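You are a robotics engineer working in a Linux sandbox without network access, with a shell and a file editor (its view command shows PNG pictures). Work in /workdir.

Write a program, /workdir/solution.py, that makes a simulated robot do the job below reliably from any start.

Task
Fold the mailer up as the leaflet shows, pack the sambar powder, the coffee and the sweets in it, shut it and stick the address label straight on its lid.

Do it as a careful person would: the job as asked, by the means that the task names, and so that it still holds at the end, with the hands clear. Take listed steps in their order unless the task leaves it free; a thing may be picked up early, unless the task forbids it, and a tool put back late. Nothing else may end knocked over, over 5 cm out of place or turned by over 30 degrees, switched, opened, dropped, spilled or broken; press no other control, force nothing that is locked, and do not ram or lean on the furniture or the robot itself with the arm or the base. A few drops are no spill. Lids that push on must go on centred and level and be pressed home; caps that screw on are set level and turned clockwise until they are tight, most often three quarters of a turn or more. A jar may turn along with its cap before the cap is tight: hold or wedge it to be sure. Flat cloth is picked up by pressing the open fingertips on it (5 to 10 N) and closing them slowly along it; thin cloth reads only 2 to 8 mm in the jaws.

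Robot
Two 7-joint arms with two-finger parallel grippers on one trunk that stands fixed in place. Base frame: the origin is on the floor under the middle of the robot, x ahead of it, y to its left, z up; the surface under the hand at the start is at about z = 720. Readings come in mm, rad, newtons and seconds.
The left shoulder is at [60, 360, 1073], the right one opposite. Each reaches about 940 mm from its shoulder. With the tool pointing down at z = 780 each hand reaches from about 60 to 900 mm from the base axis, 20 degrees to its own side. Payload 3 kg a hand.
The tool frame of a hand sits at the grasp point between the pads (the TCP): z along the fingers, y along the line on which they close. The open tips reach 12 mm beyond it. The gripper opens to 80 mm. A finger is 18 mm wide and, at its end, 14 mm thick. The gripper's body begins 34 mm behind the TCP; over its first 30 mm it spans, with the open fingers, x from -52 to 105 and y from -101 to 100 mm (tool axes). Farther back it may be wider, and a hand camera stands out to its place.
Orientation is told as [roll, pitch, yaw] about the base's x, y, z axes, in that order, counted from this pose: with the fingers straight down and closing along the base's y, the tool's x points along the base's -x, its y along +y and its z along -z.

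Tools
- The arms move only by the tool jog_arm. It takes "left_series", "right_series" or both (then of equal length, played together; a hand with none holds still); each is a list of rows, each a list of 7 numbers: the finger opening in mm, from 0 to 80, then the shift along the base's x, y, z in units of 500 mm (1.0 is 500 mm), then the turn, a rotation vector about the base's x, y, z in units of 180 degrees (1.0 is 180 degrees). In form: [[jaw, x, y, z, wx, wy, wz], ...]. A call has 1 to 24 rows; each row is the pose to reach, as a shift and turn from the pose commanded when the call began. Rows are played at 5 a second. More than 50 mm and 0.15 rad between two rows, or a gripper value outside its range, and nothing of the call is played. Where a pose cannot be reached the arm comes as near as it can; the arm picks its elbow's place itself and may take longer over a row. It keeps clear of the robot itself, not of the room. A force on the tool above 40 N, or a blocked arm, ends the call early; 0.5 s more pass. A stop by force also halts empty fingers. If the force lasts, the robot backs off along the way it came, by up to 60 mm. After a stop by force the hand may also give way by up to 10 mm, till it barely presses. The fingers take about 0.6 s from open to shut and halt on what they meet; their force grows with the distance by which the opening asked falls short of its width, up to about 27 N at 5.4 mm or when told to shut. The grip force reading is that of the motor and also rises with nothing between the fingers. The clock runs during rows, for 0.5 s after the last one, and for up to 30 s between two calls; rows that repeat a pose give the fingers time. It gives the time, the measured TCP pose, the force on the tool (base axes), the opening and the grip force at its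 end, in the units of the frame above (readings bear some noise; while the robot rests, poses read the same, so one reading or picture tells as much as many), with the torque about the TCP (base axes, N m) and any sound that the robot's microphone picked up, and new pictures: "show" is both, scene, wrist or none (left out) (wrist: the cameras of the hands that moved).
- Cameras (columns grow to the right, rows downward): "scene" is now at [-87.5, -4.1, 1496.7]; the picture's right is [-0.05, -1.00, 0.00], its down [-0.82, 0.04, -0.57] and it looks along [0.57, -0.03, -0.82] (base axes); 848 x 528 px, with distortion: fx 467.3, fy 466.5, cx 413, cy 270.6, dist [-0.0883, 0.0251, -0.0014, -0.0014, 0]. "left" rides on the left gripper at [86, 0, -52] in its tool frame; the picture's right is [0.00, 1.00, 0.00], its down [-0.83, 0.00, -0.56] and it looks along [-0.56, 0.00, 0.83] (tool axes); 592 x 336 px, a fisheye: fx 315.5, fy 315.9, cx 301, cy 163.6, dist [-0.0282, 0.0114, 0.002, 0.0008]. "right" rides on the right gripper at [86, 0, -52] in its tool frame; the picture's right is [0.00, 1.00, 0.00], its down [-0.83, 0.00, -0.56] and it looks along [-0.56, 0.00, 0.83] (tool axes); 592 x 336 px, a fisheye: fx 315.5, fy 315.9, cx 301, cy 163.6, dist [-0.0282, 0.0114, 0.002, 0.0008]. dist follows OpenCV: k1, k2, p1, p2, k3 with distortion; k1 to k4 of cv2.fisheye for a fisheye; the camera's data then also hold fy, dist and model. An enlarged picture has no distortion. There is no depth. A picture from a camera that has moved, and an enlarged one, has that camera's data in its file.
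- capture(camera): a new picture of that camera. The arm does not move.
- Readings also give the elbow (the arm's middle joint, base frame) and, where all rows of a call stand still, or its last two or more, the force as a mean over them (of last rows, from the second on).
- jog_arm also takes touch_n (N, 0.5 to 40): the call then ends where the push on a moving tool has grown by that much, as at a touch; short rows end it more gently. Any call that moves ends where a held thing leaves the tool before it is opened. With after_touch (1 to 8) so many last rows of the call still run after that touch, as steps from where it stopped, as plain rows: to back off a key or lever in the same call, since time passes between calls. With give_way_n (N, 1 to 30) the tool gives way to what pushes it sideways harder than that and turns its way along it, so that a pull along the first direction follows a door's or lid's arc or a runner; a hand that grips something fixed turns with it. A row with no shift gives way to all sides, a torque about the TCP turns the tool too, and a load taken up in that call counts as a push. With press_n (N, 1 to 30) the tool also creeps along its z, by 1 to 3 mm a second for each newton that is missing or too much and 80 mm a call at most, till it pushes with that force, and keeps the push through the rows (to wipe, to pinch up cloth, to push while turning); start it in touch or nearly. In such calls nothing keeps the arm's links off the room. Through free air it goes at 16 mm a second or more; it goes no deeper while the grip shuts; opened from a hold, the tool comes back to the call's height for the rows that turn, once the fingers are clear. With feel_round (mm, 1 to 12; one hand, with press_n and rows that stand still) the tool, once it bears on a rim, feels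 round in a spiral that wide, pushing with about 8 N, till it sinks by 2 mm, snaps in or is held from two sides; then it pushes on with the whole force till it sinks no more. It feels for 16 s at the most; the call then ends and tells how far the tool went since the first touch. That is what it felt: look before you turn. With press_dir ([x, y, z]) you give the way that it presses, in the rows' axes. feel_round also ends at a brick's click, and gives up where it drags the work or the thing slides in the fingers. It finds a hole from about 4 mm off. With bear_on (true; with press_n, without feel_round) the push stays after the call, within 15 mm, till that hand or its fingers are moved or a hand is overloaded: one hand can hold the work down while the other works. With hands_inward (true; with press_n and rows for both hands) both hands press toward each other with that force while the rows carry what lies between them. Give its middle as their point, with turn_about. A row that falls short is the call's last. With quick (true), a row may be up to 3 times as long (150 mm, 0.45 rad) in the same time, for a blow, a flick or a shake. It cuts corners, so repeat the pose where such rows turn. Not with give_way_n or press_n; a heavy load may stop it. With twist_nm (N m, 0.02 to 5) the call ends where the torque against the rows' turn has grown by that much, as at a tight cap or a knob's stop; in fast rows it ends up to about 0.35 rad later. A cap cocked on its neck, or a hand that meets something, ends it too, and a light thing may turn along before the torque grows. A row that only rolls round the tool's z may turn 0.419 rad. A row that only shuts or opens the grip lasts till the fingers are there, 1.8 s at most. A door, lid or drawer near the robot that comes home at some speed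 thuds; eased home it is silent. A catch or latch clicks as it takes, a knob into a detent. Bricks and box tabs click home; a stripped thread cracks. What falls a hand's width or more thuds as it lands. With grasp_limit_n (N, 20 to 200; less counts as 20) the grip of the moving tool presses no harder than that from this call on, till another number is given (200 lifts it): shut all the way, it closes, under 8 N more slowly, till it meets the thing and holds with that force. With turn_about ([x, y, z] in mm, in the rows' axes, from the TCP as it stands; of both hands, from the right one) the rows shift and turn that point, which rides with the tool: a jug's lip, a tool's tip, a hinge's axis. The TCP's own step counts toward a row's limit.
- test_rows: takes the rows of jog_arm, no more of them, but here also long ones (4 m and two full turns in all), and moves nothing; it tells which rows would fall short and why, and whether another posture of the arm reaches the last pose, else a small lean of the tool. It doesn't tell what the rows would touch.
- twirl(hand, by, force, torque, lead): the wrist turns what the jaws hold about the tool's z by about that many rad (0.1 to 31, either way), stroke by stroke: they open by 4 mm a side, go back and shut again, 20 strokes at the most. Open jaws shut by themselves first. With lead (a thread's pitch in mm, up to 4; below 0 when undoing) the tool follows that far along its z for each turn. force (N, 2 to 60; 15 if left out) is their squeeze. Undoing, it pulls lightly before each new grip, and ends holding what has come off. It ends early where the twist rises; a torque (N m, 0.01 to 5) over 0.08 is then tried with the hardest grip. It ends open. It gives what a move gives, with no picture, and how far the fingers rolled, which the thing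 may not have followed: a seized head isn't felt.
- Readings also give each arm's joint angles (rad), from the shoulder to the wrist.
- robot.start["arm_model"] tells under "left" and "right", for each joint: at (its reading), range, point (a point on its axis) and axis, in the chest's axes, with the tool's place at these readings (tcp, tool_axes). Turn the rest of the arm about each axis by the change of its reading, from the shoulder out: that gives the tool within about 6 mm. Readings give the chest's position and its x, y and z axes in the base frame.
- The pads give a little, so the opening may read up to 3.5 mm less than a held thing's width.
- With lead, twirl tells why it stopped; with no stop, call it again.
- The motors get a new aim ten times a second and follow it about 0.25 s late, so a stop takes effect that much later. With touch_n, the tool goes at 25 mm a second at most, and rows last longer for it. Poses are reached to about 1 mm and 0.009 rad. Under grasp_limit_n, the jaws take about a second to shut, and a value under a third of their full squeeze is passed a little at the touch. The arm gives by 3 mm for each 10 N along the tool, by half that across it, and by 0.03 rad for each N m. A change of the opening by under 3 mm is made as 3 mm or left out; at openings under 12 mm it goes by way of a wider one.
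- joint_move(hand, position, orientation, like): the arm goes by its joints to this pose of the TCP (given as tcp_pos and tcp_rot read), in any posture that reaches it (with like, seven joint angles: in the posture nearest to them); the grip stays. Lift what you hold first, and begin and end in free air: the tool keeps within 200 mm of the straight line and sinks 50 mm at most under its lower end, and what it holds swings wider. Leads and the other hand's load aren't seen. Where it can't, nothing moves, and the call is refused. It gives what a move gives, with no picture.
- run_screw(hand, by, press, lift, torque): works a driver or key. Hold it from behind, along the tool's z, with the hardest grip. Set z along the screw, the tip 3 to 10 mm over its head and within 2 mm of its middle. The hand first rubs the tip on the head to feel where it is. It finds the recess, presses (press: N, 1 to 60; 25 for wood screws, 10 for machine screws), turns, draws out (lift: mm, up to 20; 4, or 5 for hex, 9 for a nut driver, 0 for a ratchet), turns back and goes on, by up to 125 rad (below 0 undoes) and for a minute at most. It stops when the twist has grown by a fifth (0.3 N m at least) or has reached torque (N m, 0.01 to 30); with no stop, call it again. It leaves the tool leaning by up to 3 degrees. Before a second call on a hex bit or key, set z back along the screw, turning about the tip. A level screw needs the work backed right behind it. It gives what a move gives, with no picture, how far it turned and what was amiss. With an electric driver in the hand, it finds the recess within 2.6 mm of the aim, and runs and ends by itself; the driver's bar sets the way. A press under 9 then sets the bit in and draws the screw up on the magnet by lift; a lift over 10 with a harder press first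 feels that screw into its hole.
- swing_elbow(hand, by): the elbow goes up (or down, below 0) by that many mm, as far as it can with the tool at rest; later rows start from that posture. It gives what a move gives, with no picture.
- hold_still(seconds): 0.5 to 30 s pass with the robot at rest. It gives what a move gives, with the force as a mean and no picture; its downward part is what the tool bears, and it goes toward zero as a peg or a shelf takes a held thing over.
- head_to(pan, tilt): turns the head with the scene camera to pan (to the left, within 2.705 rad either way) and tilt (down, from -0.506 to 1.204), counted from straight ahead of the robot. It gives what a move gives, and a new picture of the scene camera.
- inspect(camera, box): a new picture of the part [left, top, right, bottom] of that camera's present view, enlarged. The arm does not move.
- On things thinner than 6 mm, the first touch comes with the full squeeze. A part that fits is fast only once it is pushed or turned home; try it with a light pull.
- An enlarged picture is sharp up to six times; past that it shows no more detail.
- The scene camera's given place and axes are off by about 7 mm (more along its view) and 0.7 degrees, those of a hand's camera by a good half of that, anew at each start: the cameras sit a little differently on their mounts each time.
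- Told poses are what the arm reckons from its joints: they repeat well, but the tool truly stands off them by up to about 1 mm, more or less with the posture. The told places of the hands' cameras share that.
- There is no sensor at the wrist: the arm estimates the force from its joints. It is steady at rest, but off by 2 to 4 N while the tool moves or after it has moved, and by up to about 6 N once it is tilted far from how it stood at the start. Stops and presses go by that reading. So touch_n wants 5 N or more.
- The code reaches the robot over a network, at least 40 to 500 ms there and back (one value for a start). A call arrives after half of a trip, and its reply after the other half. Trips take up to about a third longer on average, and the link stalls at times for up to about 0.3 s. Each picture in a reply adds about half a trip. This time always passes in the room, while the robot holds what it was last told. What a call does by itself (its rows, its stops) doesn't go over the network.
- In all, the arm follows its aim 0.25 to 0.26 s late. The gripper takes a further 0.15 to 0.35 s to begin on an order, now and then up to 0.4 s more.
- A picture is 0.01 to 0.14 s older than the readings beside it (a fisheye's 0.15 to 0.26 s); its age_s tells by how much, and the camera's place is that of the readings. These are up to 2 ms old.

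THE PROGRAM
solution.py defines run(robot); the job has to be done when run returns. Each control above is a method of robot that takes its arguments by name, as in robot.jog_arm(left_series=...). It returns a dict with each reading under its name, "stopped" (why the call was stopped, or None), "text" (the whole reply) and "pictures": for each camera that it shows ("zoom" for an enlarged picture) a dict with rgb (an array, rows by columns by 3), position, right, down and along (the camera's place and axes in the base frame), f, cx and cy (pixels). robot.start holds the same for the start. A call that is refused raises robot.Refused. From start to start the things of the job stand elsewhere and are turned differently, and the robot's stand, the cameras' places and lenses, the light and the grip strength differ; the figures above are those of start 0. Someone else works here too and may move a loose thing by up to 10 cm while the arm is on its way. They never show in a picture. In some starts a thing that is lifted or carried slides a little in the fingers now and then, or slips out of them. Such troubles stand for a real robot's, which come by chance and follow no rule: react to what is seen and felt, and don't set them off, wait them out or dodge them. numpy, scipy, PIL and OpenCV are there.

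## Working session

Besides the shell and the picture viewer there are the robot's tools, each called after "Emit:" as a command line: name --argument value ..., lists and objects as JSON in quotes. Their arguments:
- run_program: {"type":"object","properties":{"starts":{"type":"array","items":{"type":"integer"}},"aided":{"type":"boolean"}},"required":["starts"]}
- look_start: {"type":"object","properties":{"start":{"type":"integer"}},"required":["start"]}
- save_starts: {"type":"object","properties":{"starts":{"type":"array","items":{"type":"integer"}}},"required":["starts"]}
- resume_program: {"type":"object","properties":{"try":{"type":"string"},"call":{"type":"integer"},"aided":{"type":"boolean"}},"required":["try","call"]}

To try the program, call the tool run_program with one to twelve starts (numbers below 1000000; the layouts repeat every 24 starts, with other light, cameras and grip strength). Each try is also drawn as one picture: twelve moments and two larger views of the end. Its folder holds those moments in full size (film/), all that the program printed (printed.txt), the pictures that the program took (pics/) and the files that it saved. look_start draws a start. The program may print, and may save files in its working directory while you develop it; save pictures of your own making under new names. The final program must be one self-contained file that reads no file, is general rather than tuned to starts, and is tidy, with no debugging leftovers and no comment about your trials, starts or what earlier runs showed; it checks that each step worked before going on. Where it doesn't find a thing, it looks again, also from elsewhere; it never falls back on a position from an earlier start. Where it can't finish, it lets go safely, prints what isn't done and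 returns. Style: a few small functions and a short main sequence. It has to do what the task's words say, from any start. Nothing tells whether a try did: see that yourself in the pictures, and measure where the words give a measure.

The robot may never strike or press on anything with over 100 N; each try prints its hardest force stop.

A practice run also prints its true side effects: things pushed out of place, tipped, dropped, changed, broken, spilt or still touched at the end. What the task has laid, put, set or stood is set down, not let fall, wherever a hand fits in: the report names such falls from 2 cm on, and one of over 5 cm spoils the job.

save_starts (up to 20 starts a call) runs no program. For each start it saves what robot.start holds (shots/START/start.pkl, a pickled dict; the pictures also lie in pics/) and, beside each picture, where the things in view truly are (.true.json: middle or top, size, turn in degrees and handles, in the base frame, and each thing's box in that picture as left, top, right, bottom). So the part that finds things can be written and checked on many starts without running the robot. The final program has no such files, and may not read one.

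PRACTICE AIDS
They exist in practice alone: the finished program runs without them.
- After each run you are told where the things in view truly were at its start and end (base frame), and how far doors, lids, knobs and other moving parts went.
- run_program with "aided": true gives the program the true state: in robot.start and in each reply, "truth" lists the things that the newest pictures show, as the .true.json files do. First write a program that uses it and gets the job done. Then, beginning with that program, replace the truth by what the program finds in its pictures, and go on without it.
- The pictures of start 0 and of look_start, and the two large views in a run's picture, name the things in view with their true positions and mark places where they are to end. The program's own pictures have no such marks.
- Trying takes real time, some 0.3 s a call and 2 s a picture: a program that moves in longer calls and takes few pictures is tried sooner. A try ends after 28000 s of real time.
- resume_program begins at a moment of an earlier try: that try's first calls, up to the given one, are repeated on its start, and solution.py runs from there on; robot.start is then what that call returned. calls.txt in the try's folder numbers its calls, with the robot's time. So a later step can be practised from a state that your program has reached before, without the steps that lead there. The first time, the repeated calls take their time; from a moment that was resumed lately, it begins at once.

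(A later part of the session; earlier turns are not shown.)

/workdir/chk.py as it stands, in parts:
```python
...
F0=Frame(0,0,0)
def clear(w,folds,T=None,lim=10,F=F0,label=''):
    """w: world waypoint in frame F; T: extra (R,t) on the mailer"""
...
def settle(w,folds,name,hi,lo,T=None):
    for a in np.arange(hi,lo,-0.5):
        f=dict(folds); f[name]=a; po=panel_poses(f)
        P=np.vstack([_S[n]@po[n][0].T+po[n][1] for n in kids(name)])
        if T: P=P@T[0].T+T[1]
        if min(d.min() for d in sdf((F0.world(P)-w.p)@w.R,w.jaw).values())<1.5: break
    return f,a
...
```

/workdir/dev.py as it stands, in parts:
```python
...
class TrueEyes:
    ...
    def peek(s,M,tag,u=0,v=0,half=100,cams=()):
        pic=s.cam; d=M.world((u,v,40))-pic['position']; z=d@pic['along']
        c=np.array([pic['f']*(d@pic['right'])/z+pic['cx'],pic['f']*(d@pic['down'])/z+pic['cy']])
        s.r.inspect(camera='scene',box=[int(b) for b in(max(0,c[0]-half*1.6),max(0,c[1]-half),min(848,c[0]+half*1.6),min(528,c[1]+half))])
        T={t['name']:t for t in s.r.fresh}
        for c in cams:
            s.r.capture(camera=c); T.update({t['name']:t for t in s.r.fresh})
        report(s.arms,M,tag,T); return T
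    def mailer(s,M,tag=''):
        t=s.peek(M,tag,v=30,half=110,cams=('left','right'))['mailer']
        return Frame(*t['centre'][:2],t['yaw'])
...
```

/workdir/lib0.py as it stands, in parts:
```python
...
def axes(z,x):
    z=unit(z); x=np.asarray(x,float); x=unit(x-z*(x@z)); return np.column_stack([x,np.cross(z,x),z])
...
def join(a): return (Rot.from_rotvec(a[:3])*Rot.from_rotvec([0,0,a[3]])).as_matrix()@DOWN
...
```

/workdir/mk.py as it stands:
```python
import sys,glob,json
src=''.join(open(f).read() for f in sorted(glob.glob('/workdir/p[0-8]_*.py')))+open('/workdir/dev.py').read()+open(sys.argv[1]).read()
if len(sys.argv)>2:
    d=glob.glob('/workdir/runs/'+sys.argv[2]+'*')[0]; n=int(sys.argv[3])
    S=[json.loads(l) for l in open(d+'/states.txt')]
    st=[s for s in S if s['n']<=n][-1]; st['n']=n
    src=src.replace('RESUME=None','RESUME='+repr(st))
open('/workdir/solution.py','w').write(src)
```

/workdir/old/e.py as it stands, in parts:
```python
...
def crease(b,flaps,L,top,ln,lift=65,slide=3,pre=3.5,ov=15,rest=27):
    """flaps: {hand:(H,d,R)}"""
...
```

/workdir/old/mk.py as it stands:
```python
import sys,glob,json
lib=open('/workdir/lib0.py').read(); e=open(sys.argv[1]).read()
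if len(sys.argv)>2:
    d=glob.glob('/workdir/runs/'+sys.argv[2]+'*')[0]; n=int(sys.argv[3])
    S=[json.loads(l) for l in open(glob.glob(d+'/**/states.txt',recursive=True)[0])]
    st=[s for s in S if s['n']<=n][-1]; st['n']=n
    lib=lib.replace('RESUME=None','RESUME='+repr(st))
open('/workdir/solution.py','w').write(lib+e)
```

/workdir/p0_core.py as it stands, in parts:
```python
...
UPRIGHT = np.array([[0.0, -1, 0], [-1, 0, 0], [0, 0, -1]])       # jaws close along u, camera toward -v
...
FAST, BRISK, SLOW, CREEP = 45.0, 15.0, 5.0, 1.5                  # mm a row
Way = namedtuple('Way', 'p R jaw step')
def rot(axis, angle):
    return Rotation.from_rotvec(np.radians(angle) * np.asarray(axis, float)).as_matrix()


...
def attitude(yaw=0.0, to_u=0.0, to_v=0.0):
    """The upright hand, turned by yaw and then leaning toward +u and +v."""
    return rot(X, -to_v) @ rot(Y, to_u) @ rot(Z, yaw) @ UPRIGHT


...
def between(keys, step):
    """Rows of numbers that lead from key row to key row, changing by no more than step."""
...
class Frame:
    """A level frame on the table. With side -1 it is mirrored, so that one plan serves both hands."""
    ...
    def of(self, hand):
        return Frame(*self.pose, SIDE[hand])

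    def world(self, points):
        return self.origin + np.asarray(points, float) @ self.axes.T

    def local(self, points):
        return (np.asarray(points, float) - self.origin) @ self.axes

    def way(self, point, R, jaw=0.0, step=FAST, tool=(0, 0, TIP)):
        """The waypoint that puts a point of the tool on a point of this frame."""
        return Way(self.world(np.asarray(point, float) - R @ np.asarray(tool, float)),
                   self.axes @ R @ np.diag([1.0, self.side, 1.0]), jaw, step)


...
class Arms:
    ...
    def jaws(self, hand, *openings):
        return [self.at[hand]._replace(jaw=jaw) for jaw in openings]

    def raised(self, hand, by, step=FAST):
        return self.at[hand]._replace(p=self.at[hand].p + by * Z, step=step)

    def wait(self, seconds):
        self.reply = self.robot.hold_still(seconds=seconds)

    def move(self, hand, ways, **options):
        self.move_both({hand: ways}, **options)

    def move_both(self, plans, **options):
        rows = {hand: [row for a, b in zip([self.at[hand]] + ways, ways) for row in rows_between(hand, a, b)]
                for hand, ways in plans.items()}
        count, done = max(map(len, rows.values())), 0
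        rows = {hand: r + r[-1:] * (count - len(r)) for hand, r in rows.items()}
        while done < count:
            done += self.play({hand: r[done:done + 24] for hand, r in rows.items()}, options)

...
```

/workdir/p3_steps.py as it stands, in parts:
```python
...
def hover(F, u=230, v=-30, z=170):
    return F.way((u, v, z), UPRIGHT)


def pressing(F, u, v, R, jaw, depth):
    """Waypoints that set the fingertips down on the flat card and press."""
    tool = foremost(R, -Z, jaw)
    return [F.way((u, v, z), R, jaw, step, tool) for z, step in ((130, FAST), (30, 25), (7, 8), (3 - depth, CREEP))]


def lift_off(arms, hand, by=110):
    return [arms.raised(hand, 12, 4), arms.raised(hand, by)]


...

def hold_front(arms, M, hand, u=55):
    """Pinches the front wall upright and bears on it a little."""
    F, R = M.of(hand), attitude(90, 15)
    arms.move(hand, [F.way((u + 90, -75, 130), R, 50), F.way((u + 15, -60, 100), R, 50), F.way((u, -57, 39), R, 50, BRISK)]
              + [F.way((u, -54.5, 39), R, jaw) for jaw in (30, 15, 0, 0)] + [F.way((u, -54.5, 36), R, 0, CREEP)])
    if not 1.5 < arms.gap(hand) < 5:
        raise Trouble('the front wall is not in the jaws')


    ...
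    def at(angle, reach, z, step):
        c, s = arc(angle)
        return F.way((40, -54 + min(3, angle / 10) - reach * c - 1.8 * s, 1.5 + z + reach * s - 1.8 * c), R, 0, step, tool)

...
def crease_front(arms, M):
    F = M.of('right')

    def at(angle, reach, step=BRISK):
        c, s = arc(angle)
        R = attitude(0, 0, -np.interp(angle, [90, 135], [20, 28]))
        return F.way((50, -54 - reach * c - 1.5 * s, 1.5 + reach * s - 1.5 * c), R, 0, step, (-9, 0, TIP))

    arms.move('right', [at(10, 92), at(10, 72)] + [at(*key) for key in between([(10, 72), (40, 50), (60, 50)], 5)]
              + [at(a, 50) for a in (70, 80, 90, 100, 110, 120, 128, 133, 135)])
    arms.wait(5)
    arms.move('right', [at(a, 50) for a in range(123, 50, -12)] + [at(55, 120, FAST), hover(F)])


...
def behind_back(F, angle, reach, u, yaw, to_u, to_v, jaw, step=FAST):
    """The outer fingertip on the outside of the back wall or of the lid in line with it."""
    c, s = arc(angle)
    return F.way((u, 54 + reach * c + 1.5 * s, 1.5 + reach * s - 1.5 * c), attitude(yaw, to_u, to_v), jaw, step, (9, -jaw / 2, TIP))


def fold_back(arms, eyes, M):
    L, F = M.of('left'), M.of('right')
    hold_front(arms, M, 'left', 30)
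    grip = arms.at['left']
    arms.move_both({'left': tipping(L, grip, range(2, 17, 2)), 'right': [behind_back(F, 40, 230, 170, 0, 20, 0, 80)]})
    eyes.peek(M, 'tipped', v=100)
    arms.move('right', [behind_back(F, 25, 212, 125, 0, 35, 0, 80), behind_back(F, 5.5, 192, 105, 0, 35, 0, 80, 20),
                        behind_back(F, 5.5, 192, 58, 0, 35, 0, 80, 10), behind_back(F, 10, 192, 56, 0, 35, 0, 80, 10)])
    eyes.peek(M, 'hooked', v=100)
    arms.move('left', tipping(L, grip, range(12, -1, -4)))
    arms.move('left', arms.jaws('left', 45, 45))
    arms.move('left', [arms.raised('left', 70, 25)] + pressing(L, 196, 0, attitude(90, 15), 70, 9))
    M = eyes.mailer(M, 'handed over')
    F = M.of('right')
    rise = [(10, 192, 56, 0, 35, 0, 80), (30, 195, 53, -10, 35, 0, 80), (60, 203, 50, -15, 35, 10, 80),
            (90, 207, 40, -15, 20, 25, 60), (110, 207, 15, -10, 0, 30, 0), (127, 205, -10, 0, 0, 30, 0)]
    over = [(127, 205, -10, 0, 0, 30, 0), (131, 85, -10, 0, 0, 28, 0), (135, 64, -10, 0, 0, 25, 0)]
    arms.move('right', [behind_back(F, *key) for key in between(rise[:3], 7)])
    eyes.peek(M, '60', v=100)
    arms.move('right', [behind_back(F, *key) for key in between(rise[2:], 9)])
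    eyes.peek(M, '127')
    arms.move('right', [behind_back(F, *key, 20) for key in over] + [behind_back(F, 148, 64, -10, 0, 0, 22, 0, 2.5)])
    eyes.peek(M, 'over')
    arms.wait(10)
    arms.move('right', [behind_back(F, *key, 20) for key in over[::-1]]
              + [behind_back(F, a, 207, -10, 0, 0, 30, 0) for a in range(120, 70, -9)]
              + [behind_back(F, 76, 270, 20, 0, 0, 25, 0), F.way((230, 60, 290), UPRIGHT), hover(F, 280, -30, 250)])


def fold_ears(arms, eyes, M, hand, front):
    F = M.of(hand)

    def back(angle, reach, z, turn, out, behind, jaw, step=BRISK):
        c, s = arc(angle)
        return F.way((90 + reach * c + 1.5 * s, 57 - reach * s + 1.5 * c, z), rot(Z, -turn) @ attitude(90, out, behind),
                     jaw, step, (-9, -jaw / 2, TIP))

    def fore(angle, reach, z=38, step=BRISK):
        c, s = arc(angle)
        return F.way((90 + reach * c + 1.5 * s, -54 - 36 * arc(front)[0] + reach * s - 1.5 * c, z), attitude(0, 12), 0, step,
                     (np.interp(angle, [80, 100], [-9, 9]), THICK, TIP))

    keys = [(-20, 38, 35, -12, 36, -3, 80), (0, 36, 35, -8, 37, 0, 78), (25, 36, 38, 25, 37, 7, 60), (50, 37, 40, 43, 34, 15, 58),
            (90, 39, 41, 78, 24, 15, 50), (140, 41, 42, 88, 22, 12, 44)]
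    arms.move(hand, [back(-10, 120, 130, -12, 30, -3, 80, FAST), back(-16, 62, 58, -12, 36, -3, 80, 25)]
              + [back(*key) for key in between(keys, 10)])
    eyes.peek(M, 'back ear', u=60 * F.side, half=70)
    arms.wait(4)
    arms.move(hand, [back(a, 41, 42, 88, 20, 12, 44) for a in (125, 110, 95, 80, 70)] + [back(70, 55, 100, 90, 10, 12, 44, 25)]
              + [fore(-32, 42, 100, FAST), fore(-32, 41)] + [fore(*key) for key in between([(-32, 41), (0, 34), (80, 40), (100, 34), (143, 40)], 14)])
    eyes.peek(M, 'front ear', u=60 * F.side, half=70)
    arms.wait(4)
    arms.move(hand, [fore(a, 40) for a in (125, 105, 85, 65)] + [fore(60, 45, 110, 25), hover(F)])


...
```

```bash
cd /workdir && cat chk.py tools.py mv.py lg fake.py t2.py; ls runs | tail -50; ls old
```

```text
"""offline clearance + arm checks"""
exec(open('/workdir/p0_core.py').read()); exec(open('/workdir/p1_model.py').read())
import pickle
_S={}
for n,(par,pt,ax,ol) in PANELS.items():
    ol=np.array(ol,float); P=[]
    for a,b in zip(ol,np.roll(ol,-1,0)): P+=list(np.linspace(a,b,int(np.linalg.norm(b-a)/1.5)+2))
    lo,hi=ol.min(0),ol.max(0)
    P+=[(u,v) for u in np.arange(lo[0],hi[0],3) for v in np.arange(lo[1],hi[1],3) if cv2.pointPolygonTest(ol.astype(np.float32),(float(u),float(v)),False)>0]
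    _S[n]=np.c_[np.array(P),np.full(len(P),1.5)]
def sbox(q,lo,hi):
    d=np.maximum(np.array(lo)-q,q-np.array(hi)); return np.linalg.norm(np.maximum(d,0),axis=1)+np.minimum(d.max(1),0)
BOX={'palm':[((-21,-101,-60),(21,101,-34)),((-31,-101,-100),(31,101,-60))],'block':[((-52,-16,-82),(-28,16,-45))],'cam':[((75,-16,-85),(108,16,-50)),((25,-7,-85),(75,7,-58))]}
def sdf(q,j):
    o={k:np.min([sbox(q,*b) for b in B],0) for k,B in BOX.items()}
    for nm,s in(('fout',-1),('fin',1)):
        y=s*q[:,1]-j/2; d=np.c_[np.abs(q[:,0])-9,np.maximum(-y,(y-13.5-0.31*(12.4-q[:,2]))*0.955),np.maximum(q[:,2]-12.4,-34-q[:,2])]
        o[nm]=np.linalg.norm(np.maximum(d,0),axis=1)+np.minimum(d.max(1),0)
    d=np.c_[np.hypot(q[:,0],q[:,1])-np.where(q[:,2]<-150,55,44),np.maximum(q[:,2]+100,-290-q[:,2])]
    o['wrist']=np.linalg.norm(np.maximum(d,0),axis=1)+np.minimum(d.max(1),0)
    return o
def hand_pts(j):
    P=[(x,y,z) for B in BOX.values() for lo,hi in B for x in(lo[0],hi[0]) for y in(lo[1],hi[1]) for z in(lo[2],hi[2])]
    return np.array(P,float)
F0=Frame(0,0,0)
def clear(w,folds,T=None,lim=10,F=F0,label=''):
    """w: world waypoint in frame F; T: extra (R,t) on the mailer"""
    po=panel_poses(folds); out=[]
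    for n in PANELS:
        R,t=po[n]; P=_S[n]@R.T+t
        if T: P=P@T[0].T+T[1]
        q=(F.world(P)-w.p)@w.R
        for k,d in sdf(q,w.jaw).items():
            if d.min()-1.5<lim: out.append((d.min()-1.5,k,n))
    H=F.local(hand_pts(w.jaw)@w.R.T+w.p); low=H[H[:,2]<80]
    print(label,f'zmin {H[:,2].min():.0f} umax(z<80) {low[:,0].max() if len(low) else 0:.0f} |',', '.join(f'{k}-{n.replace("right ","R").replace("left ","L")} {d:.0f}' for d,k,n in sorted(out)))
AM=pickle.load(open('/workdir/shots/5/start.pkl','rb'))['arm_model']
def fk(hand,q):
    m=AM[hand]; R=np.eye(3); t=np.zeros(3); A=[];P=[]
    for i in range(7):
        a=R@np.array(m['axis'][i]); p=R@np.array(m['point'][i])+t; A.append(a); P.append(p)
        Q=Rotation.from_rotvec(a*(q[i]-m['at'][i])).as_matrix(); R=Q@R; t=Q@(t-p)+p
    tcp=R@np.array(m['tcp'])+t; A=np.array(A); P=np.array(P)
    return tcp+[0,0,1073],R@np.array(m['tool_axes']).T,np.vstack([np.cross(A,tcp-P).T/300,A.T]),P+[0,0,1073]
def ik(hand,w,q,n=30):
    rg=np.array(AM[hand]['range']); q=np.array(q,float)
    for i in range(n):
        p,R,J,_=fk(hand,q); e=np.r_[(w.p-p)/300,Rotation.from_matrix(w.R@R.T).as_rotvec()]
        if np.linalg.norm(e)<1e-3: break
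        q=np.clip(q+J.T@np.linalg.solve(J@J.T+0.002*np.eye(6),e*min(1,0.2/np.linalg.norm(e))),rg[:,0],rg[:,1])
    return q,np.linalg.norm(e)*300
def kids(name):
    out=[name]
    for n,v in PANELS.items():
        if v[0] in out: out.append(n)
    return out
def settle(w,folds,name,hi,lo,T=None):
    for a in np.arange(hi,lo,-0.5):
        f=dict(folds); f[name]=a; po=panel_poses(f)
        P=np.vstack([_S[n]@po[n][0].T+po[n][1] for n in kids(name)])
        if T: P=P@T[0].T+T[1]
        if min(d.min() for d in sdf((F0.world(P)-w.p)@w.R,w.jaw).values())<1.5: break
    return f,a
def cloud(folds):
    po=panel_poses(folds); return {n:F0.world(_S[n][::2]@po[n][0].T+po[n][1]) for n in PANELS}
def margin(w,C,push):
    """least clearance, not counting the pushing finger on its panel (which must not pierce it)"""
    A=np.vstack([P for n,P in C.items() if n!=push[1]]); q=(A-w.p)@w.R; q=q[np.abs(q[:,1])<130]
    m=min(d.min() for d in sdf(q,w.jaw).values())-1.5
    D=sdf((C[push[1]]-w.p)@w.R,w.jaw); pen=D.pop(push[0]).min()-1.5
    m=min(m,min(d.min() for k,d in D.items() if k[0]!='f')-1.5,F0.local(hand_pts(0)@w.R.T+w.p)[:,2].min()-10)
    return m,pen
import numpy as np, json, cv2, glob, os
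from PIL import Image
def load(path):
    d=json.load(open(path.replace('.png','.json')))
    d={k:(np.array(v,float) if isinstance(v,list) else v) for k,v in d.items()}
    d['rgb']=np.array(Image.open(path).convert('RGB'))
    return d
def project(pic,P):
    P=np.asarray(P,float)-pic['position']
    x,y,z=P@pic['right'],P@pic['down'],P@pic['along']
    z=np.maximum(z,1e-6)
    x,y=x/z,y/z
    m=pic.get('model')
    if m=='fisheye':
        r=np.hypot(x,y)+1e-12; t=np.arctan(r); k=pic['dist']
        s=t*(1+k[0]*t**2+k[1]*t**4+k[2]*t**6+k[3]*t**8)/r
        x,y=x*s,y*s
    elif m is not None and 'dist' in pic:
        k1,k2,p1,p2,k3=pic['dist']; r2=x*x+y*y; s=1+k1*r2+k2*r2**2+k3*r2**3
        x,y=x*s+2*p1*x*y+p2*(r2+2*x*x), y*s+p1*(r2+2*y*y)+2*p2*x*y
    return np.stack([pic['f']*x+pic['cx'],pic.get('fy',pic['f'])*y+pic['cy']],-1)
def ortho(pic,o,yaw,ur,vr,z,s=2):
    u=np.arange(ur[0],ur[1],1/s); v=np.arange(vr[1],vr[0],-1/s)
    U,V=np.meshgrid(u,v); c,sn=np.cos(yaw),np.sin(yaw)
    P=np.stack([o[0]+c*U-sn*V,o[1]+sn*U+c*V,np.full_like(U,z)],-1)
    q=project(pic,P).astype(np.float32)
    return cv2.remap(pic['rgb'],q[...,0],q[...,1],cv2.INTER_CUBIC)
def grid(img,ur,vr,s,step=20):
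    img=img.copy(); ov=img.copy()
    for u in range(int(np.ceil(ur[0]/step))*step,int(ur[1]),step):
        x=int((u-ur[0])*s); cv2.line(ov,(x,0),(x,img.shape[0]),(0,255,255),1); cv2.putText(img,str(u),(x+1,10),0,0.35,(255,255,0),1); cv2.putText(ov,str(u),(x+1,10),0,0.35,(255,255,0),1)
    for v in range(int(np.ceil(vr[0]/step))*step,int(vr[1]),step):
        y=int((vr[1]-v)*s); cv2.line(ov,(0,y),(img.shape[1],y),(0,255,255),1); cv2.putText(img,str(v),(0,y-1),0,0.35,(255,255,0),1); cv2.putText(ov,str(v),(0,y-1),0,0.35,(255,255,0),1)
    return cv2.addWeighted(img,0.75,ov,0.25,0)
def lastrun():
    return sorted(glob.glob('/workdir/runs/*'),key=os.path.getmtime)[-1]
def montage(paths,out,cols=2,w=None):
    ims=[Image.open(p).convert('RGB') for p in paths]
    from PIL import ImageDraw
    if w: ims=[i.resize((w,int(i.height*w/i.width)),Image.LANCZOS) for i in ims]
    W=max(i.width for i in ims);H=max(i.height for i in ims)
    rows=(len(ims)+cols-1)//cols
    m=Image.new('RGB',(W*cols,H*rows))
    for k,i in enumerate(ims):
        ImageDraw.Draw(i).text((3,3),os.path.basename(paths[k])[:-4],fill=(255,255,0))
        m.paste(i,((k%cols)*W,(k//cols)*H))
    m.save(out)
import sys
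from tools import *
import argparse
a=argparse.ArgumentParser(); a.add_argument('sel',nargs='*'); a.add_argument('-r'); a.add_argument('-c',type=int,default=3); a.add_argument('-w',type=int,default=560); a.add_argument('-o',default='v/a.png'); a.add_argument('-f',action='store_true')
a.add_argument('-n',type=int); a=a.parse_args()
r=glob.glob('/workdir/runs/'+a.r+'*')[0] if a.r else lastrun()
P=sorted(glob.glob(r+('/film/*.png' if a.f else '/pics/*.png')))
if not a.f: P=[p for p in P if not os.path.basename(p).startswith('000')]
if a.n: P=P[-a.n:]
if a.sel:
    Q=[]
    for s in a.sel:
        if ':' in s:
            lo,hi=[int(x) if x else None for x in s.split(':')]; Q+=P[lo:hi]
        else: Q+=[p for p in P if s in os.path.basename(p)]
    P=Q
print(r,[os.path.basename(p) for p in P]); montage(P,a.o,min(a.c,len(P)),a.w)
#!/bin/bash
n=${1:-$(ls /workdir/runs | tail -1 | cut -c1-3)}
for d in /workdir/runs/$n*; do echo "== $(basename $d)"; cat $d/log.txt; grep -A8 Traceback $d/printed.txt; done
"""dry run of solution.py: checks row limits, sums time"""
import pickle,json,sys,os,numpy as np
os.makedirs('/tmp/fake',exist_ok=True); os.chdir('/tmp/fake')
G={}; exec(open('/workdir/solution.py').read(),G)
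from scipy.spatial.transform import Rotation
class R:
    class Refused(Exception): pass
    def __init__(s):
        s.start=pickle.load(open('/workdir/shots/5/start.pkl','rb')); s.start['truth']=json.load(open('/workdir/shots/5/pics/000_scene.true.json'))['things']; s.r=dict(s.start); s.r['text']='a click'[:0]; s.t=0
    def out(s): s.r=dict(s.r); s.r['t']=s.t; return s.r
    def jog_arm(s,**kw):
        n=0
        for h in('left','right'):
            if h+'_series' in kw:
                A=np.array([[0]*7]+kw[h+'_series']); n=len(A)-1; assert n<=24
                assert np.linalg.norm(np.diff(A[:,1:4],axis=0),axis=1).max()*500<=50
                Q=Rotation.from_rotvec(A[:,4:]*np.pi); assert (Q[1:]*Q[:-1].inv()).magnitude().max()<=0.15
                s.r[h+'_finger_gap']=max(2.7,A[-1,0])
        s.t+=n*0.2+0.7; return s.out()
    def hold_still(s,seconds): s.t+=seconds; return s.out()
    def capture(s,**kw): s.t+=0.2; return s.out()
    inspect=capture
r=R(); G['run'](r); print('time',round(r.t)); print(open('log.txt').read()[-200:])
from chk import *
def ear(F,psi,r,z,turn,out,back,jaw,step=FAST):
    c,s=arc(psi)
    return F.way((90+r*c+1.5*s,57-r*s+1.5*c,z),rot(Z,-turn)@attitude(90,out,back),jaw,step,(-9,-jaw/2,TIP))
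x=np.array([26,0,35,0,80.])
for psi in(-15,0,25,50,70,90,120,145):
    C=cloud({'front':84,'back':88,'lid':8,'right back ear':max(psi,-9)}); x0=x.copy(); x0[1]=max(x0[1],min(90,psi*0.8))
    def f(x):
        m,pen=margin(ear(F0,psi,38,*x),C,('fout','right back ear'))
        return -min(m,14)+3*max(0,-pen-1)+0.0005*((x-x0)**2).sum()
    r=optimize.minimize(f,x0,method='Nelder-Mead',bounds=[(15,42),(-30,170),(-20,60),(-40,40),(0,80)],options=dict(maxfev=400,initial_simplex=np.vstack([x0,x0+np.diag([6,12,8,8,-20])]))); x=r.x
    clear(ear(F0,psi,38,*x),{'front':84,'back':88,'lid':8,'right back ear':max(psi,-9)},label=f'{psi} {x.round()}',lim=15)
005_start5
006_start5
007_start5
008_start5
009_start5
010_start5
011_start5
012_start5
013_start5
014_start5
015_start5
016_start5
017_start5
018_start5
019_start5
020_start5
021_start5
022_start5
023_start5
024_start5
025_start5
026_start5
027_start5
028_start5
029_start5
030_start5
031_start5
032_start5
033_start5
034_start5
035_start5
036_start5
037_start5
038_start5
039_start5
040_start5
041_start5
042_start5
043_start5
044_start0
044_start1
044_start11
044_start2
044_start6
044_start9
045_start1
045_start11
045_start2
045_start6
046_start5
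e.py
e1.py
e10.py
e11.py
e12.py
e13.py
e14.py
e15.py
e16.py
e17.py
e18.py
e19.py
e2.py
e20.py
e21.py
e22.py
e23.py
e24.py
e25.py
e3.py
e4.py
e5.py
e6.py
e7.py
e8.py
e9.py
lib0.py
mk.py
x0.py
x1.py
x2.py
x3.py
```

View /workdir/start0/pics/000_scene.png

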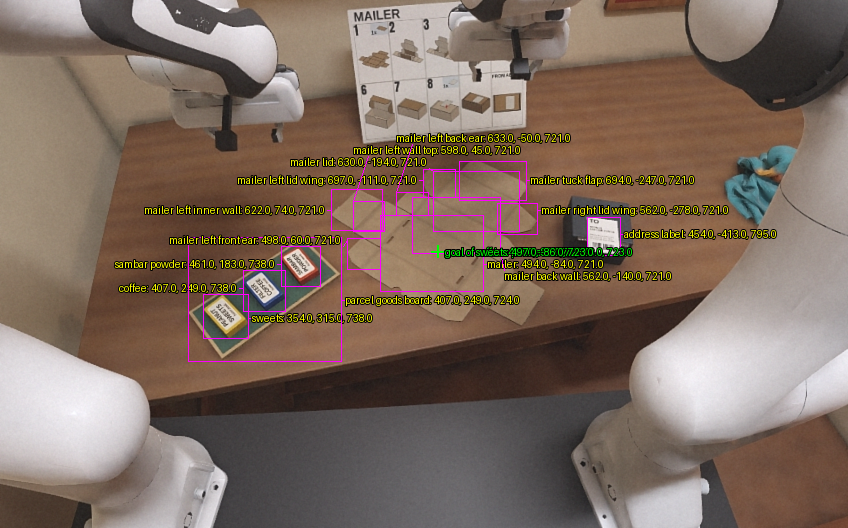

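```bash
cd /workdir && ./lg 046; ls runs/046*; ls runs/046*/pics; cat runs/046*/calls.txt | tail -30
```

```text
== 046_start5
[4] start t=3 |l F(-0 0 -0) g0.0 |r F(1 1 -2) g0.0 |  M(489 -22 721 -83)
[10] dragged t=12 |l F(0 1 -1) g0.0 |r F(1 0 0) g0.0 |  M(473 -23 722 -97)
[18] pried t=32 |l F(0 5 15) g59.8 |r F(1 1 -0) g0.0 | FW=29 M(477 -23 721 -97)
[26] FRONT t=53 |l F(-0 -0 -1) g0.0 |r F(1 1 0) g0.0 |  M(476 -23 722 -96)
[29] tipped t=62 |l F(1 2 3) g2.7 q5=0.3 q6=-0.0 |r F(-1 1 1) g79.9 | FW=90 LOW=3 LWT=6 M(477 -14 744 -96 tilt 9)
[31] hooked t=66 |l F(0 2 2) g2.7 q5=0.3 q6=-0.0 |r F(1 -0 0) g80.1 | BW=2 FW=91 LOW=3 LWT=5 M(477 -14 745 -96 tilt 9)
[37] handed over t=76 |l F(1 -5 24) g69.9 |r F(3 0 -1) g79.9 |  M(476 -16 722 -92)
[39] 60 t=79 |l F(0 -5 23) g69.9 |r F(1 1 1) g79.9 | FW=75 M(476 -16 722 -92)
  [40] || right SHORT: row 15 (row 15: the arm would meet the other arm; short by 19.0 mm and 0.052 rad)
TROUBLE a pose is out of reach
[43] end t=83 |l F(-1 -5 24) g69.9 |r F(2 -0 -1) g0.0 | FW=75 M(477 -16 722 -92)
calls.txt
film
film.png
log.txt
pics
printed.txt
solution.py
states.txt
truth.txt
000_left.json
000_left.png
000_right.json
000_right.png
000_scene.json
000_scene.png
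002_zoom.json
002_zoom.png
003_left.json
003_left.png
004_right.json
004_right.png
009_zoom.json
009_zoom.png
010_left.json
010_left.png
011_right.json
011_right.png
020_zoom.json
020_zoom.png
021_left.json
021_left.png
022_right.json
022_right.png
031_zoom.json
031_zoom.png
032_left.json
032_left.png
033_right.json
033_right.png
037_zoom.json
037_zoom.png
040_zoom.json
040_zoom.png
045_zoom.json
045_zoom.png
046_left.json
046_left.png
047_right.json
047_right.png
049_zoom.json
049_zoom.png
052_zoom.json
052_zoom.png
053_left.json
053_left.png
054_right.json
054_right.png
14 29.9 s jog_arm
15 32.2 s jog_arm
16 32.3 s inspect
17 32.6 s capture
18 32.9 s capture
19 38.7 s jog_arm
20 39.7 s jog_arm
21 45.4 s hold_still
22 48.8 s jog_arm
23 52.7 s jog_arm
24 52.8 s inspect
25 53.1 s capture
26 53.3 s capture
27 59.5 s jog_arm
28 62.5 s jog_arm
29 62.7 s inspect
30 66.0 s jog_arm
31 66.2 s inspect
32 67.8 s jog_arm
33 70.4 s jog_arm
34 75.7 s jog_arm
35 75.8 s inspect
36 76.1 s capture
37 76.4 s capture
38 78.9 s jog_arm
39 79.1 s inspect
40 82.8 s jog_arm
41 83.0 s inspect
42 83.2 s capture
43 83.5 s capture
```

```bash
cd /workdir && python3 mv.py zoom -w 520 -c 3 | tail -1; cat old/x3.py | head -120
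```

```text
/workdir/runs/046_start5 ['002_zoom.png', '009_zoom.png', '020_zoom.png', '031_zoom.png', '037_zoom.png', '040_zoom.png', '045_zoom.png', '049_zoom.png', '052_zoom.png']
def reset(b,h,p,R):
    like=[0.16,0.1,0.09,2.3,0.0,0.85,0.25]
    r=b.note(b.r.joint_move(hand=h,position=[float(x) for x in p],orientation=[float(x) for x in Rot.from_matrix(R@DOWN).as_euler('xyz')],like=like))
    b.sync(h); b.save(); log('reset',h,r[h+'_joint angles'])
def pad(b,H,d,L,a,l,j,R,pre=0,ov=0,dz=0):
    """the outer finger's pad on the edge of a flap hinged at H and raised by a; the tool leans l outward"""
    d3=np.array([d[0],d[1],0.]); t=np.radians(a); e=d3*np.cos(t)+Z*np.sin(t); n=d3*np.sin(t)-Z*np.cos(t)
    Rt=tilt(d,l,R); s=np.sign(R[:,1]@d3)
    P=np.array([H[0],H[1],1.5])+L*e+1.5*n-pre*d3+dz*Z
    return b.T(*P,Rt,j,(0,s*j/2,12.4-ov))
def held(b,sg,al,D,r,j=0,v=0):
    P=np.array([93,1.5])+69*e2(al)+7*e2((al+D)/2)+r*e2(D)
    return b.T(sg*P[0],v,P[1],tilt((sg,0),90-D),j)
def raise_side(b,sg):
    h=HAND[sg]; d=(sg,0); H=(sg*165,0); L=72
    P=lambda a,l=4,j=70,**k:pad(b,H,d,L,a,l,j,R0,**k)
    R=tilt(d,-2,Rz(-sg*65)@R0); E=corner(Rz(-sg*65)@R0,d); Hh=np.array([sg*166.,0]); pre=6
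    Q=lambda a,r,z=0.3:edge(b,Hh,d,a,r,R,E,0,back=-z)
    b.go(**{h:Q(0,79,70)}); b.go(**{h:Q(0,79,6)},step=15)
    b.go(**{h:[Q(0,78,1.2),Q(0,71-pre,1.2),Q(0,71-pre,-1.5),Q(0,71-pre,-1.5)]},step=1.5,tag='preload')
    b.go(**{h:[Q(a,71-np.interp(a,[20,50],[pre,3.5]),-0.3) for a in[1,2]+list(np.arange(4,68,3.))]},tag='lifted'); b.peek(sg*120,0,80)
    b.go(**{h:[Q(67,71+k) for k in(0,4,10)]+[P(30,8,70,pre=-14,dz=50),P(30,8,70,pre=-14,dz=45),P(30,8,70,pre=-14,ov=14)]},step=15); b.peek(sg*150,0,60)
    W=[P(a,l,j,pre=pre,ov=ov) for a,l,j,pre,ov in dense([(30,8,70,-14,14),(30,8,70,1,14),(40,8,70,2,14),(55,8,55,1,15),(70,8,36,0,18),(78,8,24,0,20)],4)]
    b.go(**{h:W},tag='78'); b.peek(sg*150,0,60)
    b.go(**{h:[P(80,8,j,ov=20,pre=0) for j in(16,8,3)]+[(None,None,0)]*3},tag='pinched'); b.peek(sg*150,0,60)
    b.go(**{h:[held(b,sg,al,D,50) for al,D in dense([(6,82),(45,88)],5)]},tag='45'); b.peek(sg*130,0,70)
    b.go(**{h:[held(b,sg,al,D,50) for al,D in dense([(45,88),(93,100)],5)]},tag='93'); b.peek(sg*100,0,70)
    b.note(b.r.hold_still(seconds=20)); b.rep('held')
    b.go(**{h:[held(b,sg,al,D,50) for al,D in dense([(93,100),(55,85)],7)]},tag='55')
    b.go(**{h:[(None,None,j) for j in(15,30,40,40)]+[held(b,sg,55,85,110,40)]}); b.peek(sg*110,0,70)
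def roll_side(b,sg):
    h=HAND[sg]
    F=lambda u,z,j=80:b.T(sg*(u+j/2),0,z,R0,j)
    b.go(**{h:[F(205,160),F(205,95)]},step=25)
    b.go(**{h:[F(u,z) for u,z in((160,95),(120,100))]},step=10,tag='120'); b.peek(sg*90,0,70)
    b.go(**{h:[F(u,z) for u,z in((90,100),(68,88))]},step=8,tag='68'); b.peek(sg*90,0,70)
    b.go(**{h:[F(u,z) for u,z in((62,70),(62,52))]},step=5,tag='52'); b.peek(sg*90,0,70)
    b.go(**{h:[F(u,z,j) for u,z,j in dense([(62,52,80),(62,48,36),(70,36,27)],4)]},tag='narrow'); b.peek(sg*90,0,70)
    b.go(**{h:[F(u,z,j) for u,z,j in dense([(70,36,27),(80,31,15),(87,31,5)],3)]+[b.T(sg*89.5,0,31,R0,0)]*3},tag='shut'); b.peek(sg*90,0,70)
    b.go(**{h:[(None,None,j) for j in(15,30,40,40)]+[b.T(sg*89.5,0,110,R0,40)]},step=20,tag='off')
```

View /workdir/v/a.png

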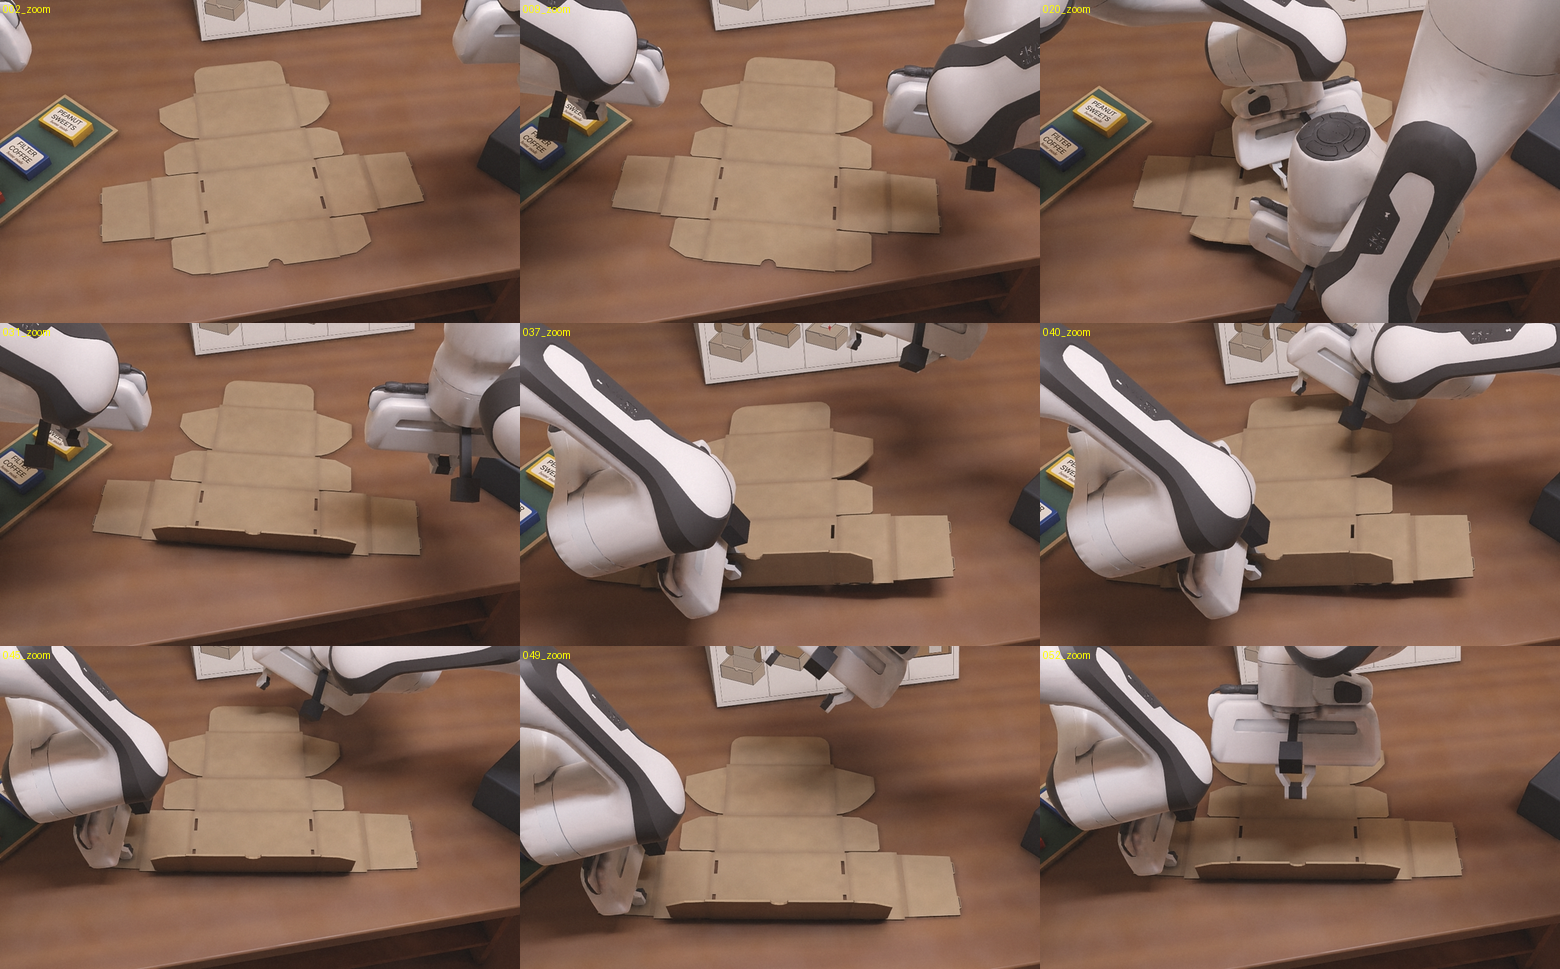

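```bash
cd /workdir && cat > tr.py <<'E'
import sys,json,glob
from chk import *
d=glob.glob('/workdir/runs/'+sys.argv[1]+'*')[0]; ns=[int(a) for a in sys.argv[2:]]
for l in open(d+'/truth.txt'):
    r=json.loads(l)
    if r['n'] in ns:
        T={t['name']:t for t in r['truth']}; m=T.get('mailer')
        if m: M=Frame(*m['centre'][:2],m['yaw'])
        print(r['n'],'; '.join(f"{n.replace('mailer ','')} {M.local(t['centre']).round().astype(int)} {t.get('now','')}" for n,t in T.items() if 'mailer' in n))
E
python3 tr.py 046 29 31 | tail; head -c 900 runs/046*/truth.txt
```

```text
{"n": 2, "truth": [{"name": "mailer", "centre": [489.0, -22.0, 721.0], "size": [186.0, 108.0, 3.0], "yaw": -83.0, "tilt": 0, "foot_top_z": [720.0, 723.0]}, {"name": "sambar powder", "centre": [494.0, 397.0, 738.0], "size": [76.0, 44.0, 18.0], "yaw": -135.0, "tilt": 0, "foot_top_z": [729.0, 747.0]}, {"name": "mailer inside", "top": [493.0, -22.0, 723.0], "size": [142.0, 81.0], "yaw": -83.0}, {"name": "coffee", "centre": [558.0, 342.0, 738.0], "size": [76.0, 44.0, 18.0], "yaw": -131.0, "tilt": 0, "foot_top_z": [729.0, 747.0]}, {"name": "sweets", "centre": [623.0, 287.0, 738.0], "size": [76.0, 44.0, 18.0], "yaw": -127.0, "tilt": 0, "foot_top_z": [729.0, 747.0]}, {"name": "address label", "centre": [505.0, -467.0, 795.0], "size": [60.0, 85.0, 0.0], "yaw": -46.0, "tilt": 0, "foot_top_z": [794.0, 796.0]}, {"name": "label feeder", "centre": [534.0, -439.0, 757.0], "size": [120.0, 118.0, 75.0], Traceback (most recent call last):
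  File "/workdir/tr.py", line 9, in <module>
    print(r['n'],'; '.join(f"{n.replace('mailer ','')} {M.local(t['centre']).round().astype(int)} {t.get('now','')}" for n,t in T.items() if 'mailer' in n))
                 ~~~~~~~~~^^^^^^^^^^^^^^^^^^^^^^^^^^^^^^^^^^^^^^^^^^^^^^^^^^^^^^^^^^^^^^^^^^^^^^^^^^^^^^^^^^^^^^^^^^^^^^^^^^^^^^^^^^^^^^^^^^^^^^^^^^^^^^^^^
  File "/workdir/tr.py", line 9, in <genexpr>
    print(r['n'],'; '.join(f"{n.replace('mailer ','')} {M.local(t['centre']).round().astype(int)} {t.get('now','')}" for n,t in T.items() if 'mailer' in n))
                                                                ~^^^^^^^^^^
KeyError: 'centre'
```

```bash
cd /workdir && sed -i "s/if 'mailer' in n))/if 'mailer' in n and 'centre' in t))/" tr.py; python3 tr.py 046 29 31 | tail; python3 - <<'E'
import json
for l in open('/workdir/runs/046_start5/truth.txt'):
    r=json.loads(l)
    if r['n']==29:
        for t in r['truth'][:40]:
            if 'tuck' in t['name'] or 'wall top' in t['name'] or t['name']=='mailer lid' or 'inner' in t['name']: print(t)
E
```

```text
29 mailer [ 0  0 24] ; front wall [ -5 -54  58] 89.8; left front ear [-117  -55   39] 0.0; left outer wall [-127    0    5] 2.8; right front ear [107 -54  75] 0.0; left wall top [-164    0    2] 5.6; right lid wing [106 175  40] 0.0; back wall [ 1 89 24] -0.5; left back ear [-112   87    6] 1.4; right outer wall [127  -1  45] -0.0; left inner wall [-201    0    1] 0.9
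31 mailer [ 0  0 25] ; front wall [ -5 -55  58] 90.6; tuck flap [ -3 258  38] 0.0; left front ear [-118  -55   39] -0.0; lid [ -1 175  32] 1.2; right lid wing [104 175  49] 0.0; left outer wall [-127    0    6] 2.8; right front ear [107 -54  74] 0.0; left wall top [-164    0    2] 5.0; back wall [ 0 88 27] 1.9; left back ear [-113   87   10] 1.4
{'name': 'mailer left wall top', 'centre': [494.0, 149.0, 722.0], 'moves': 'turns', 'axis': [0.99, -0.11, 0.0], 'pivot': [494.0, 146.0, 722.0], 'now': 5.6, 'shut_open': [90.0, 0.0]}
{'name': 'mailer left inner wall', 'centre': [498.0, 186.0, 721.0], 'handles': [[501.0, 212.0, 722.0]], 'moves': 'turns', 'axis': [0.99, -0.11, 0.0], 'pivot': [494.0, 152.0, 721.0], 'now': 0.9, 'shut_open': [90.0, 0.0]}
```

```bash
cd /workdir && python3 - <<'E'
import re
s=open('p3_steps.py').read()
s=s.replace('''def hold_front(arms, M, hand, u=55):
    """Pinches the front wall upright and bears on it a little."""
    F, R = M.of(hand), attitude(90, 15)
    arms.move(hand, [F.way((u + 90, -75, 130), R, 50), F.way((u + 15, -60, 100), R, 50), F.way((u, -57, 39), R, 50, BRISK)]''','''def hold_front(arms, M, hand, u=55, lean=15):
    """Pinches the front wall upright and bears on it a little."""
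    F, R = M.of(hand), attitude(90, lean)
    arms.move(hand, [F.way((u + 90, -75, 130), R, 50), F.way((u + lean, -60, 100), R, 50), F.way((u, -57, 39), R, 50, BRISK)]''')
s=s.replace("for a in (70, 80, 90, 100, 110, 120, 128, 133, 135)])\n    arms.wait(5)","for a in (70, 80, 90, 100, 110, 120, 128, 133, 136, 138, 140)])\n    arms.wait(8)")
a=s.index('def fold_back'); b=s.index('def fold_ears')
s=s[:a]+'''def pitching(F, way, angles):
    """Waypoints that tip the held mailer up about its front crease."""
    pivot = F.world((0, -54, 1.5))
    return [Way(pivot + R @ (way.p - pivot), R @ way.R, 0, FAST) for R in (rot(F.axes[:, 0], F.side * a) for a in angles)]


def fold_back(arms, eyes, M):
    L, F = M.of('left'), M.of('right')
    hold_front(arms, M, 'left', 30, 0)
    grip = arms.at['left']
    arms.move_both({'left': pitching(L, grip, range(3, 25, 3)), 'right': [behind_back(F, 40, 230, 190, 0, 30, 0, 80)]})
    eyes.peek(M, 'tipped', v=100)
    arms.move('right', [behind_back(F, 20, 205, 165, 0, 55, 0, 80), behind_back(F, 9.5, 193, 140, 0, 55, 0, 80, 20),
                        behind_back(F, 9.5, 193, 56, 0, 55, 0, 80, BRISK)])
    eyes.peek(M, 'hooked', v=100)
    arms.move('left', pitching(L, grip, range(21, -1, -3)))
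    eyes.peek(M, 'lowered', v=100)
    arms.move('left', arms.jaws('left', 45, 45))
    arms.move('left', [arms.raised('left', 70, 25)] + pressing(L, 196, 0, attitude(90, 15), 70, 9))
    M = eyes.mailer(M, 'handed over')
    F = M.of('right')
    rise = [(9.5, 193, 56, 0, 55, 0, 80), (30, 195, 53, -10, 50, 0, 80), (60, 203, 50, -15, 38, 10, 80),
            (90, 207, 45, -15, 20, 25, 60), (110, 207, 35, -10, 0, 30, 0), (127, 205, 30, 0, 0, 30, 0)]
    over = [(127, 205, 30, 0, 0, 30, 0), (131, 85, 20, 0, 0, 28, 0), (135, 64, 20, 0, 0, 25, 0)]
    arms.move('right', [behind_back(F, *key) for key in between(rise[:3], 7)])
    eyes.peek(M, '60', v=100)
    arms.move('right', [behind_back(F, *key) for key in between(rise[2:], 9)])
    eyes.peek(M, '127')
    arms.move('right', [behind_back(F, *key, 20) for key in over] + [behind_back(F, 148, 64, 20, 0, 0, 22, 0, 2.5)])
    eyes.peek(M, 'over', cams=['right'])
    arms.wait(10)
    arms.move('right', [behind_back(F, *key, 20) for key in over[::-1]]
              + [behind_back(F, a, 207, 30, 0, 0, 30, 0) for a in range(120, 70, -9)]
              + [behind_back(F, 76, 270, 40, 0, 0, 25, 0), F.way((230, 60, 290), UPRIGHT), hover(F, 280, -30, 250)])


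'''+s[b:]
open('p3_steps.py','w').write(s)
E
cat > m2.py <<'E'
def main(arms,eyes,M):
    M=eyes.mailer(M,'start')
    crease_front(arms, M)
    arms.move('left', lift_off(arms, 'left') + [hover(M.of('left'))])
    M=eyes.mailer(M,'FRONT')
    fold_back(arms,eyes,M); M=eyes.mailer(M,'BACK')
E
cat > t3.py <<'E'
from chk import *
exec(open('p3_steps.py').read())
for p in (8,13,18):
    R=rot(X,p); pv=np.array([0,-54,1.5]); T=(R,pv-R@pv)
    for k in [(40, 230, 190, 0, 30, 0, 80),(20, 205, 165, 0, 55, 0, 80),(9.5, 193, 140, 0, 55, 0, 80),(9.5, 193, 100, 0, 55, 0, 80),(9.5, 193, 56, 0, 55, 0, 80)]:
        clear(behind_back(F0,*k),{'front':84},T,label=f'{p} {k}')
rise = [(9.5, 193, 56, 0, 55, 0, 80), (30, 195, 53, -10, 50, 0, 80), (60, 203, 50, -15, 38, 10, 80),
            (90, 207, 45, -15, 20, 25, 60), (110, 207, 35, -10, 0, 30, 0), (127, 205, 30, 0, 0, 30, 0)]
for k in between(rise,15):
    w=behind_back(F0,*k); f,a=settle(w,{'front':84},'back',k[0]+9,k[0]-10)
    clear(w,f,label=f'{k.round()} -> {a:.0f}')
E
python3 t3.py | tail -40
```

```text
8 (40, 230, 190, 0, 30, 0, 80) zmin 158 umax(z<80) 0 | 
8 (20, 205, 165, 0, 55, 0, 80) zmin 47 umax(z<80) 259 | 
8 (9.5, 193, 140, 0, 55, 0, 80) zmin 9 umax(z<80) 267 | 
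8 (9.5, 193, 100, 0, 55, 0, 80) zmin 9 umax(z<80) 227 | 
8 (9.5, 193, 56, 0, 55, 0, 80) zmin 9 umax(z<80) 183 | fout-tuck -4
13 (40, 230, 190, 0, 30, 0, 80) zmin 158 umax(z<80) 0 | 
13 (20, 205, 165, 0, 55, 0, 80) zmin 47 umax(z<80) 259 | 
13 (9.5, 193, 140, 0, 55, 0, 80) zmin 9 umax(z<80) 267 | 
13 (9.5, 193, 100, 0, 55, 0, 80) zmin 9 umax(z<80) 227 | 
13 (9.5, 193, 56, 0, 55, 0, 80) zmin 9 umax(z<80) 183 | palm-tuck 3
18 (40, 230, 190, 0, 30, 0, 80) zmin 158 umax(z<80) 0 | 
18 (20, 205, 165, 0, 55, 0, 80) zmin 47 umax(z<80) 259 | 
18 (9.5, 193, 140, 0, 55, 0, 80) zmin 9 umax(z<80) 267 | 
18 (9.5, 193, 100, 0, 55, 0, 80) zmin 9 umax(z<80) 227 | fin-tuck -5, cam-Rwing 8
18 (9.5, 193, 56, 0, 55, 0, 80) zmin 9 umax(z<80) 183 | palm-tuck -13, fin-tuck -5, cam-Rwing 8
[ 10. 193.  56.   0.  55.   0.  80.] -> 14 zmin 9 umax(z<80) 183 | fout-tuck -0
[ 20. 194.  54.  -5.  52.   0.  80.] -> 24 zmin 44 umax(z<80) 151 | fout-tuck -1
[ 30. 195.  53. -10.  50.   0.  80.] -> 39 zmin 78 umax(z<80) 131 | palm-tuck -1, fin-tuck 6
[ 45. 199.  52. -12.  44.   5.  80.] -> 54 zmin 127 umax(z<80) 0 | palm-tuck -0
[ 60. 203.  50. -15.  38.  10.  80.] -> 62 zmin 170 umax(z<80) 0 | fout-tuck -1, palm-tuck 10
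[ 75. 205.  48. -15.  29.  18.  70.] -> 76 zmin 201 umax(z<80) 0 | fout-tuck -1
[ 90. 207.  45. -15.  20.  25.  60.] -> 91 zmin 220 umax(z<80) 0 | fout-tuck -1
[ 95. 207.  42. -14.  15.  26.  45.] -> 96 zmin 224 umax(z<80) 0 | fout-tuck -1
[100. 207.  40. -12.  10.  28.  30.] -> 100 zmin 226 umax(z<80) 0 | fout-tuck -1
[105. 207.  38. -11.   5.  29.  15.] -> 106 zmin 222 umax(z<80) 0 | fout-tuck -0, fin-tuck 5
[110. 207.  35. -10.   0.  30.   0.] -> 110 zmin 213 umax(z<80) 0 | fout-tuck -1, fin-tuck 0
[118. 206.  32.  -5.   0.  30.   0.] -> 118 zmin 202 umax(z<80) 0 | fout-tuck -0, fin-tuck 0
[127. 205.  30.   0.   0.  30.   0.] -> 126 zmin 185 umax(z<80) 0 | fin-tuck -1, fout-tuck -1
```

```bash
cd /workdir && sed -i 's/range(3, 25, 3))/range(3, 22, 3))/; s/range(21, -1, -3)/range(18, -1, -3)/' p3_steps.py && python3 mk.py m2.py 046 18 && python3 fake.py 2>&1 | tail -3
```

```text
[49] over t=55 |l F(0 0 0) g70.0 |r F(0 0 0) g2.7 |  M(489 -22 721 -83)
[55] BACK t=72 |l F(0 0 0) g70.0 |r F(0 0 0) g2.7 |  M(489 -22 721 -83)
```

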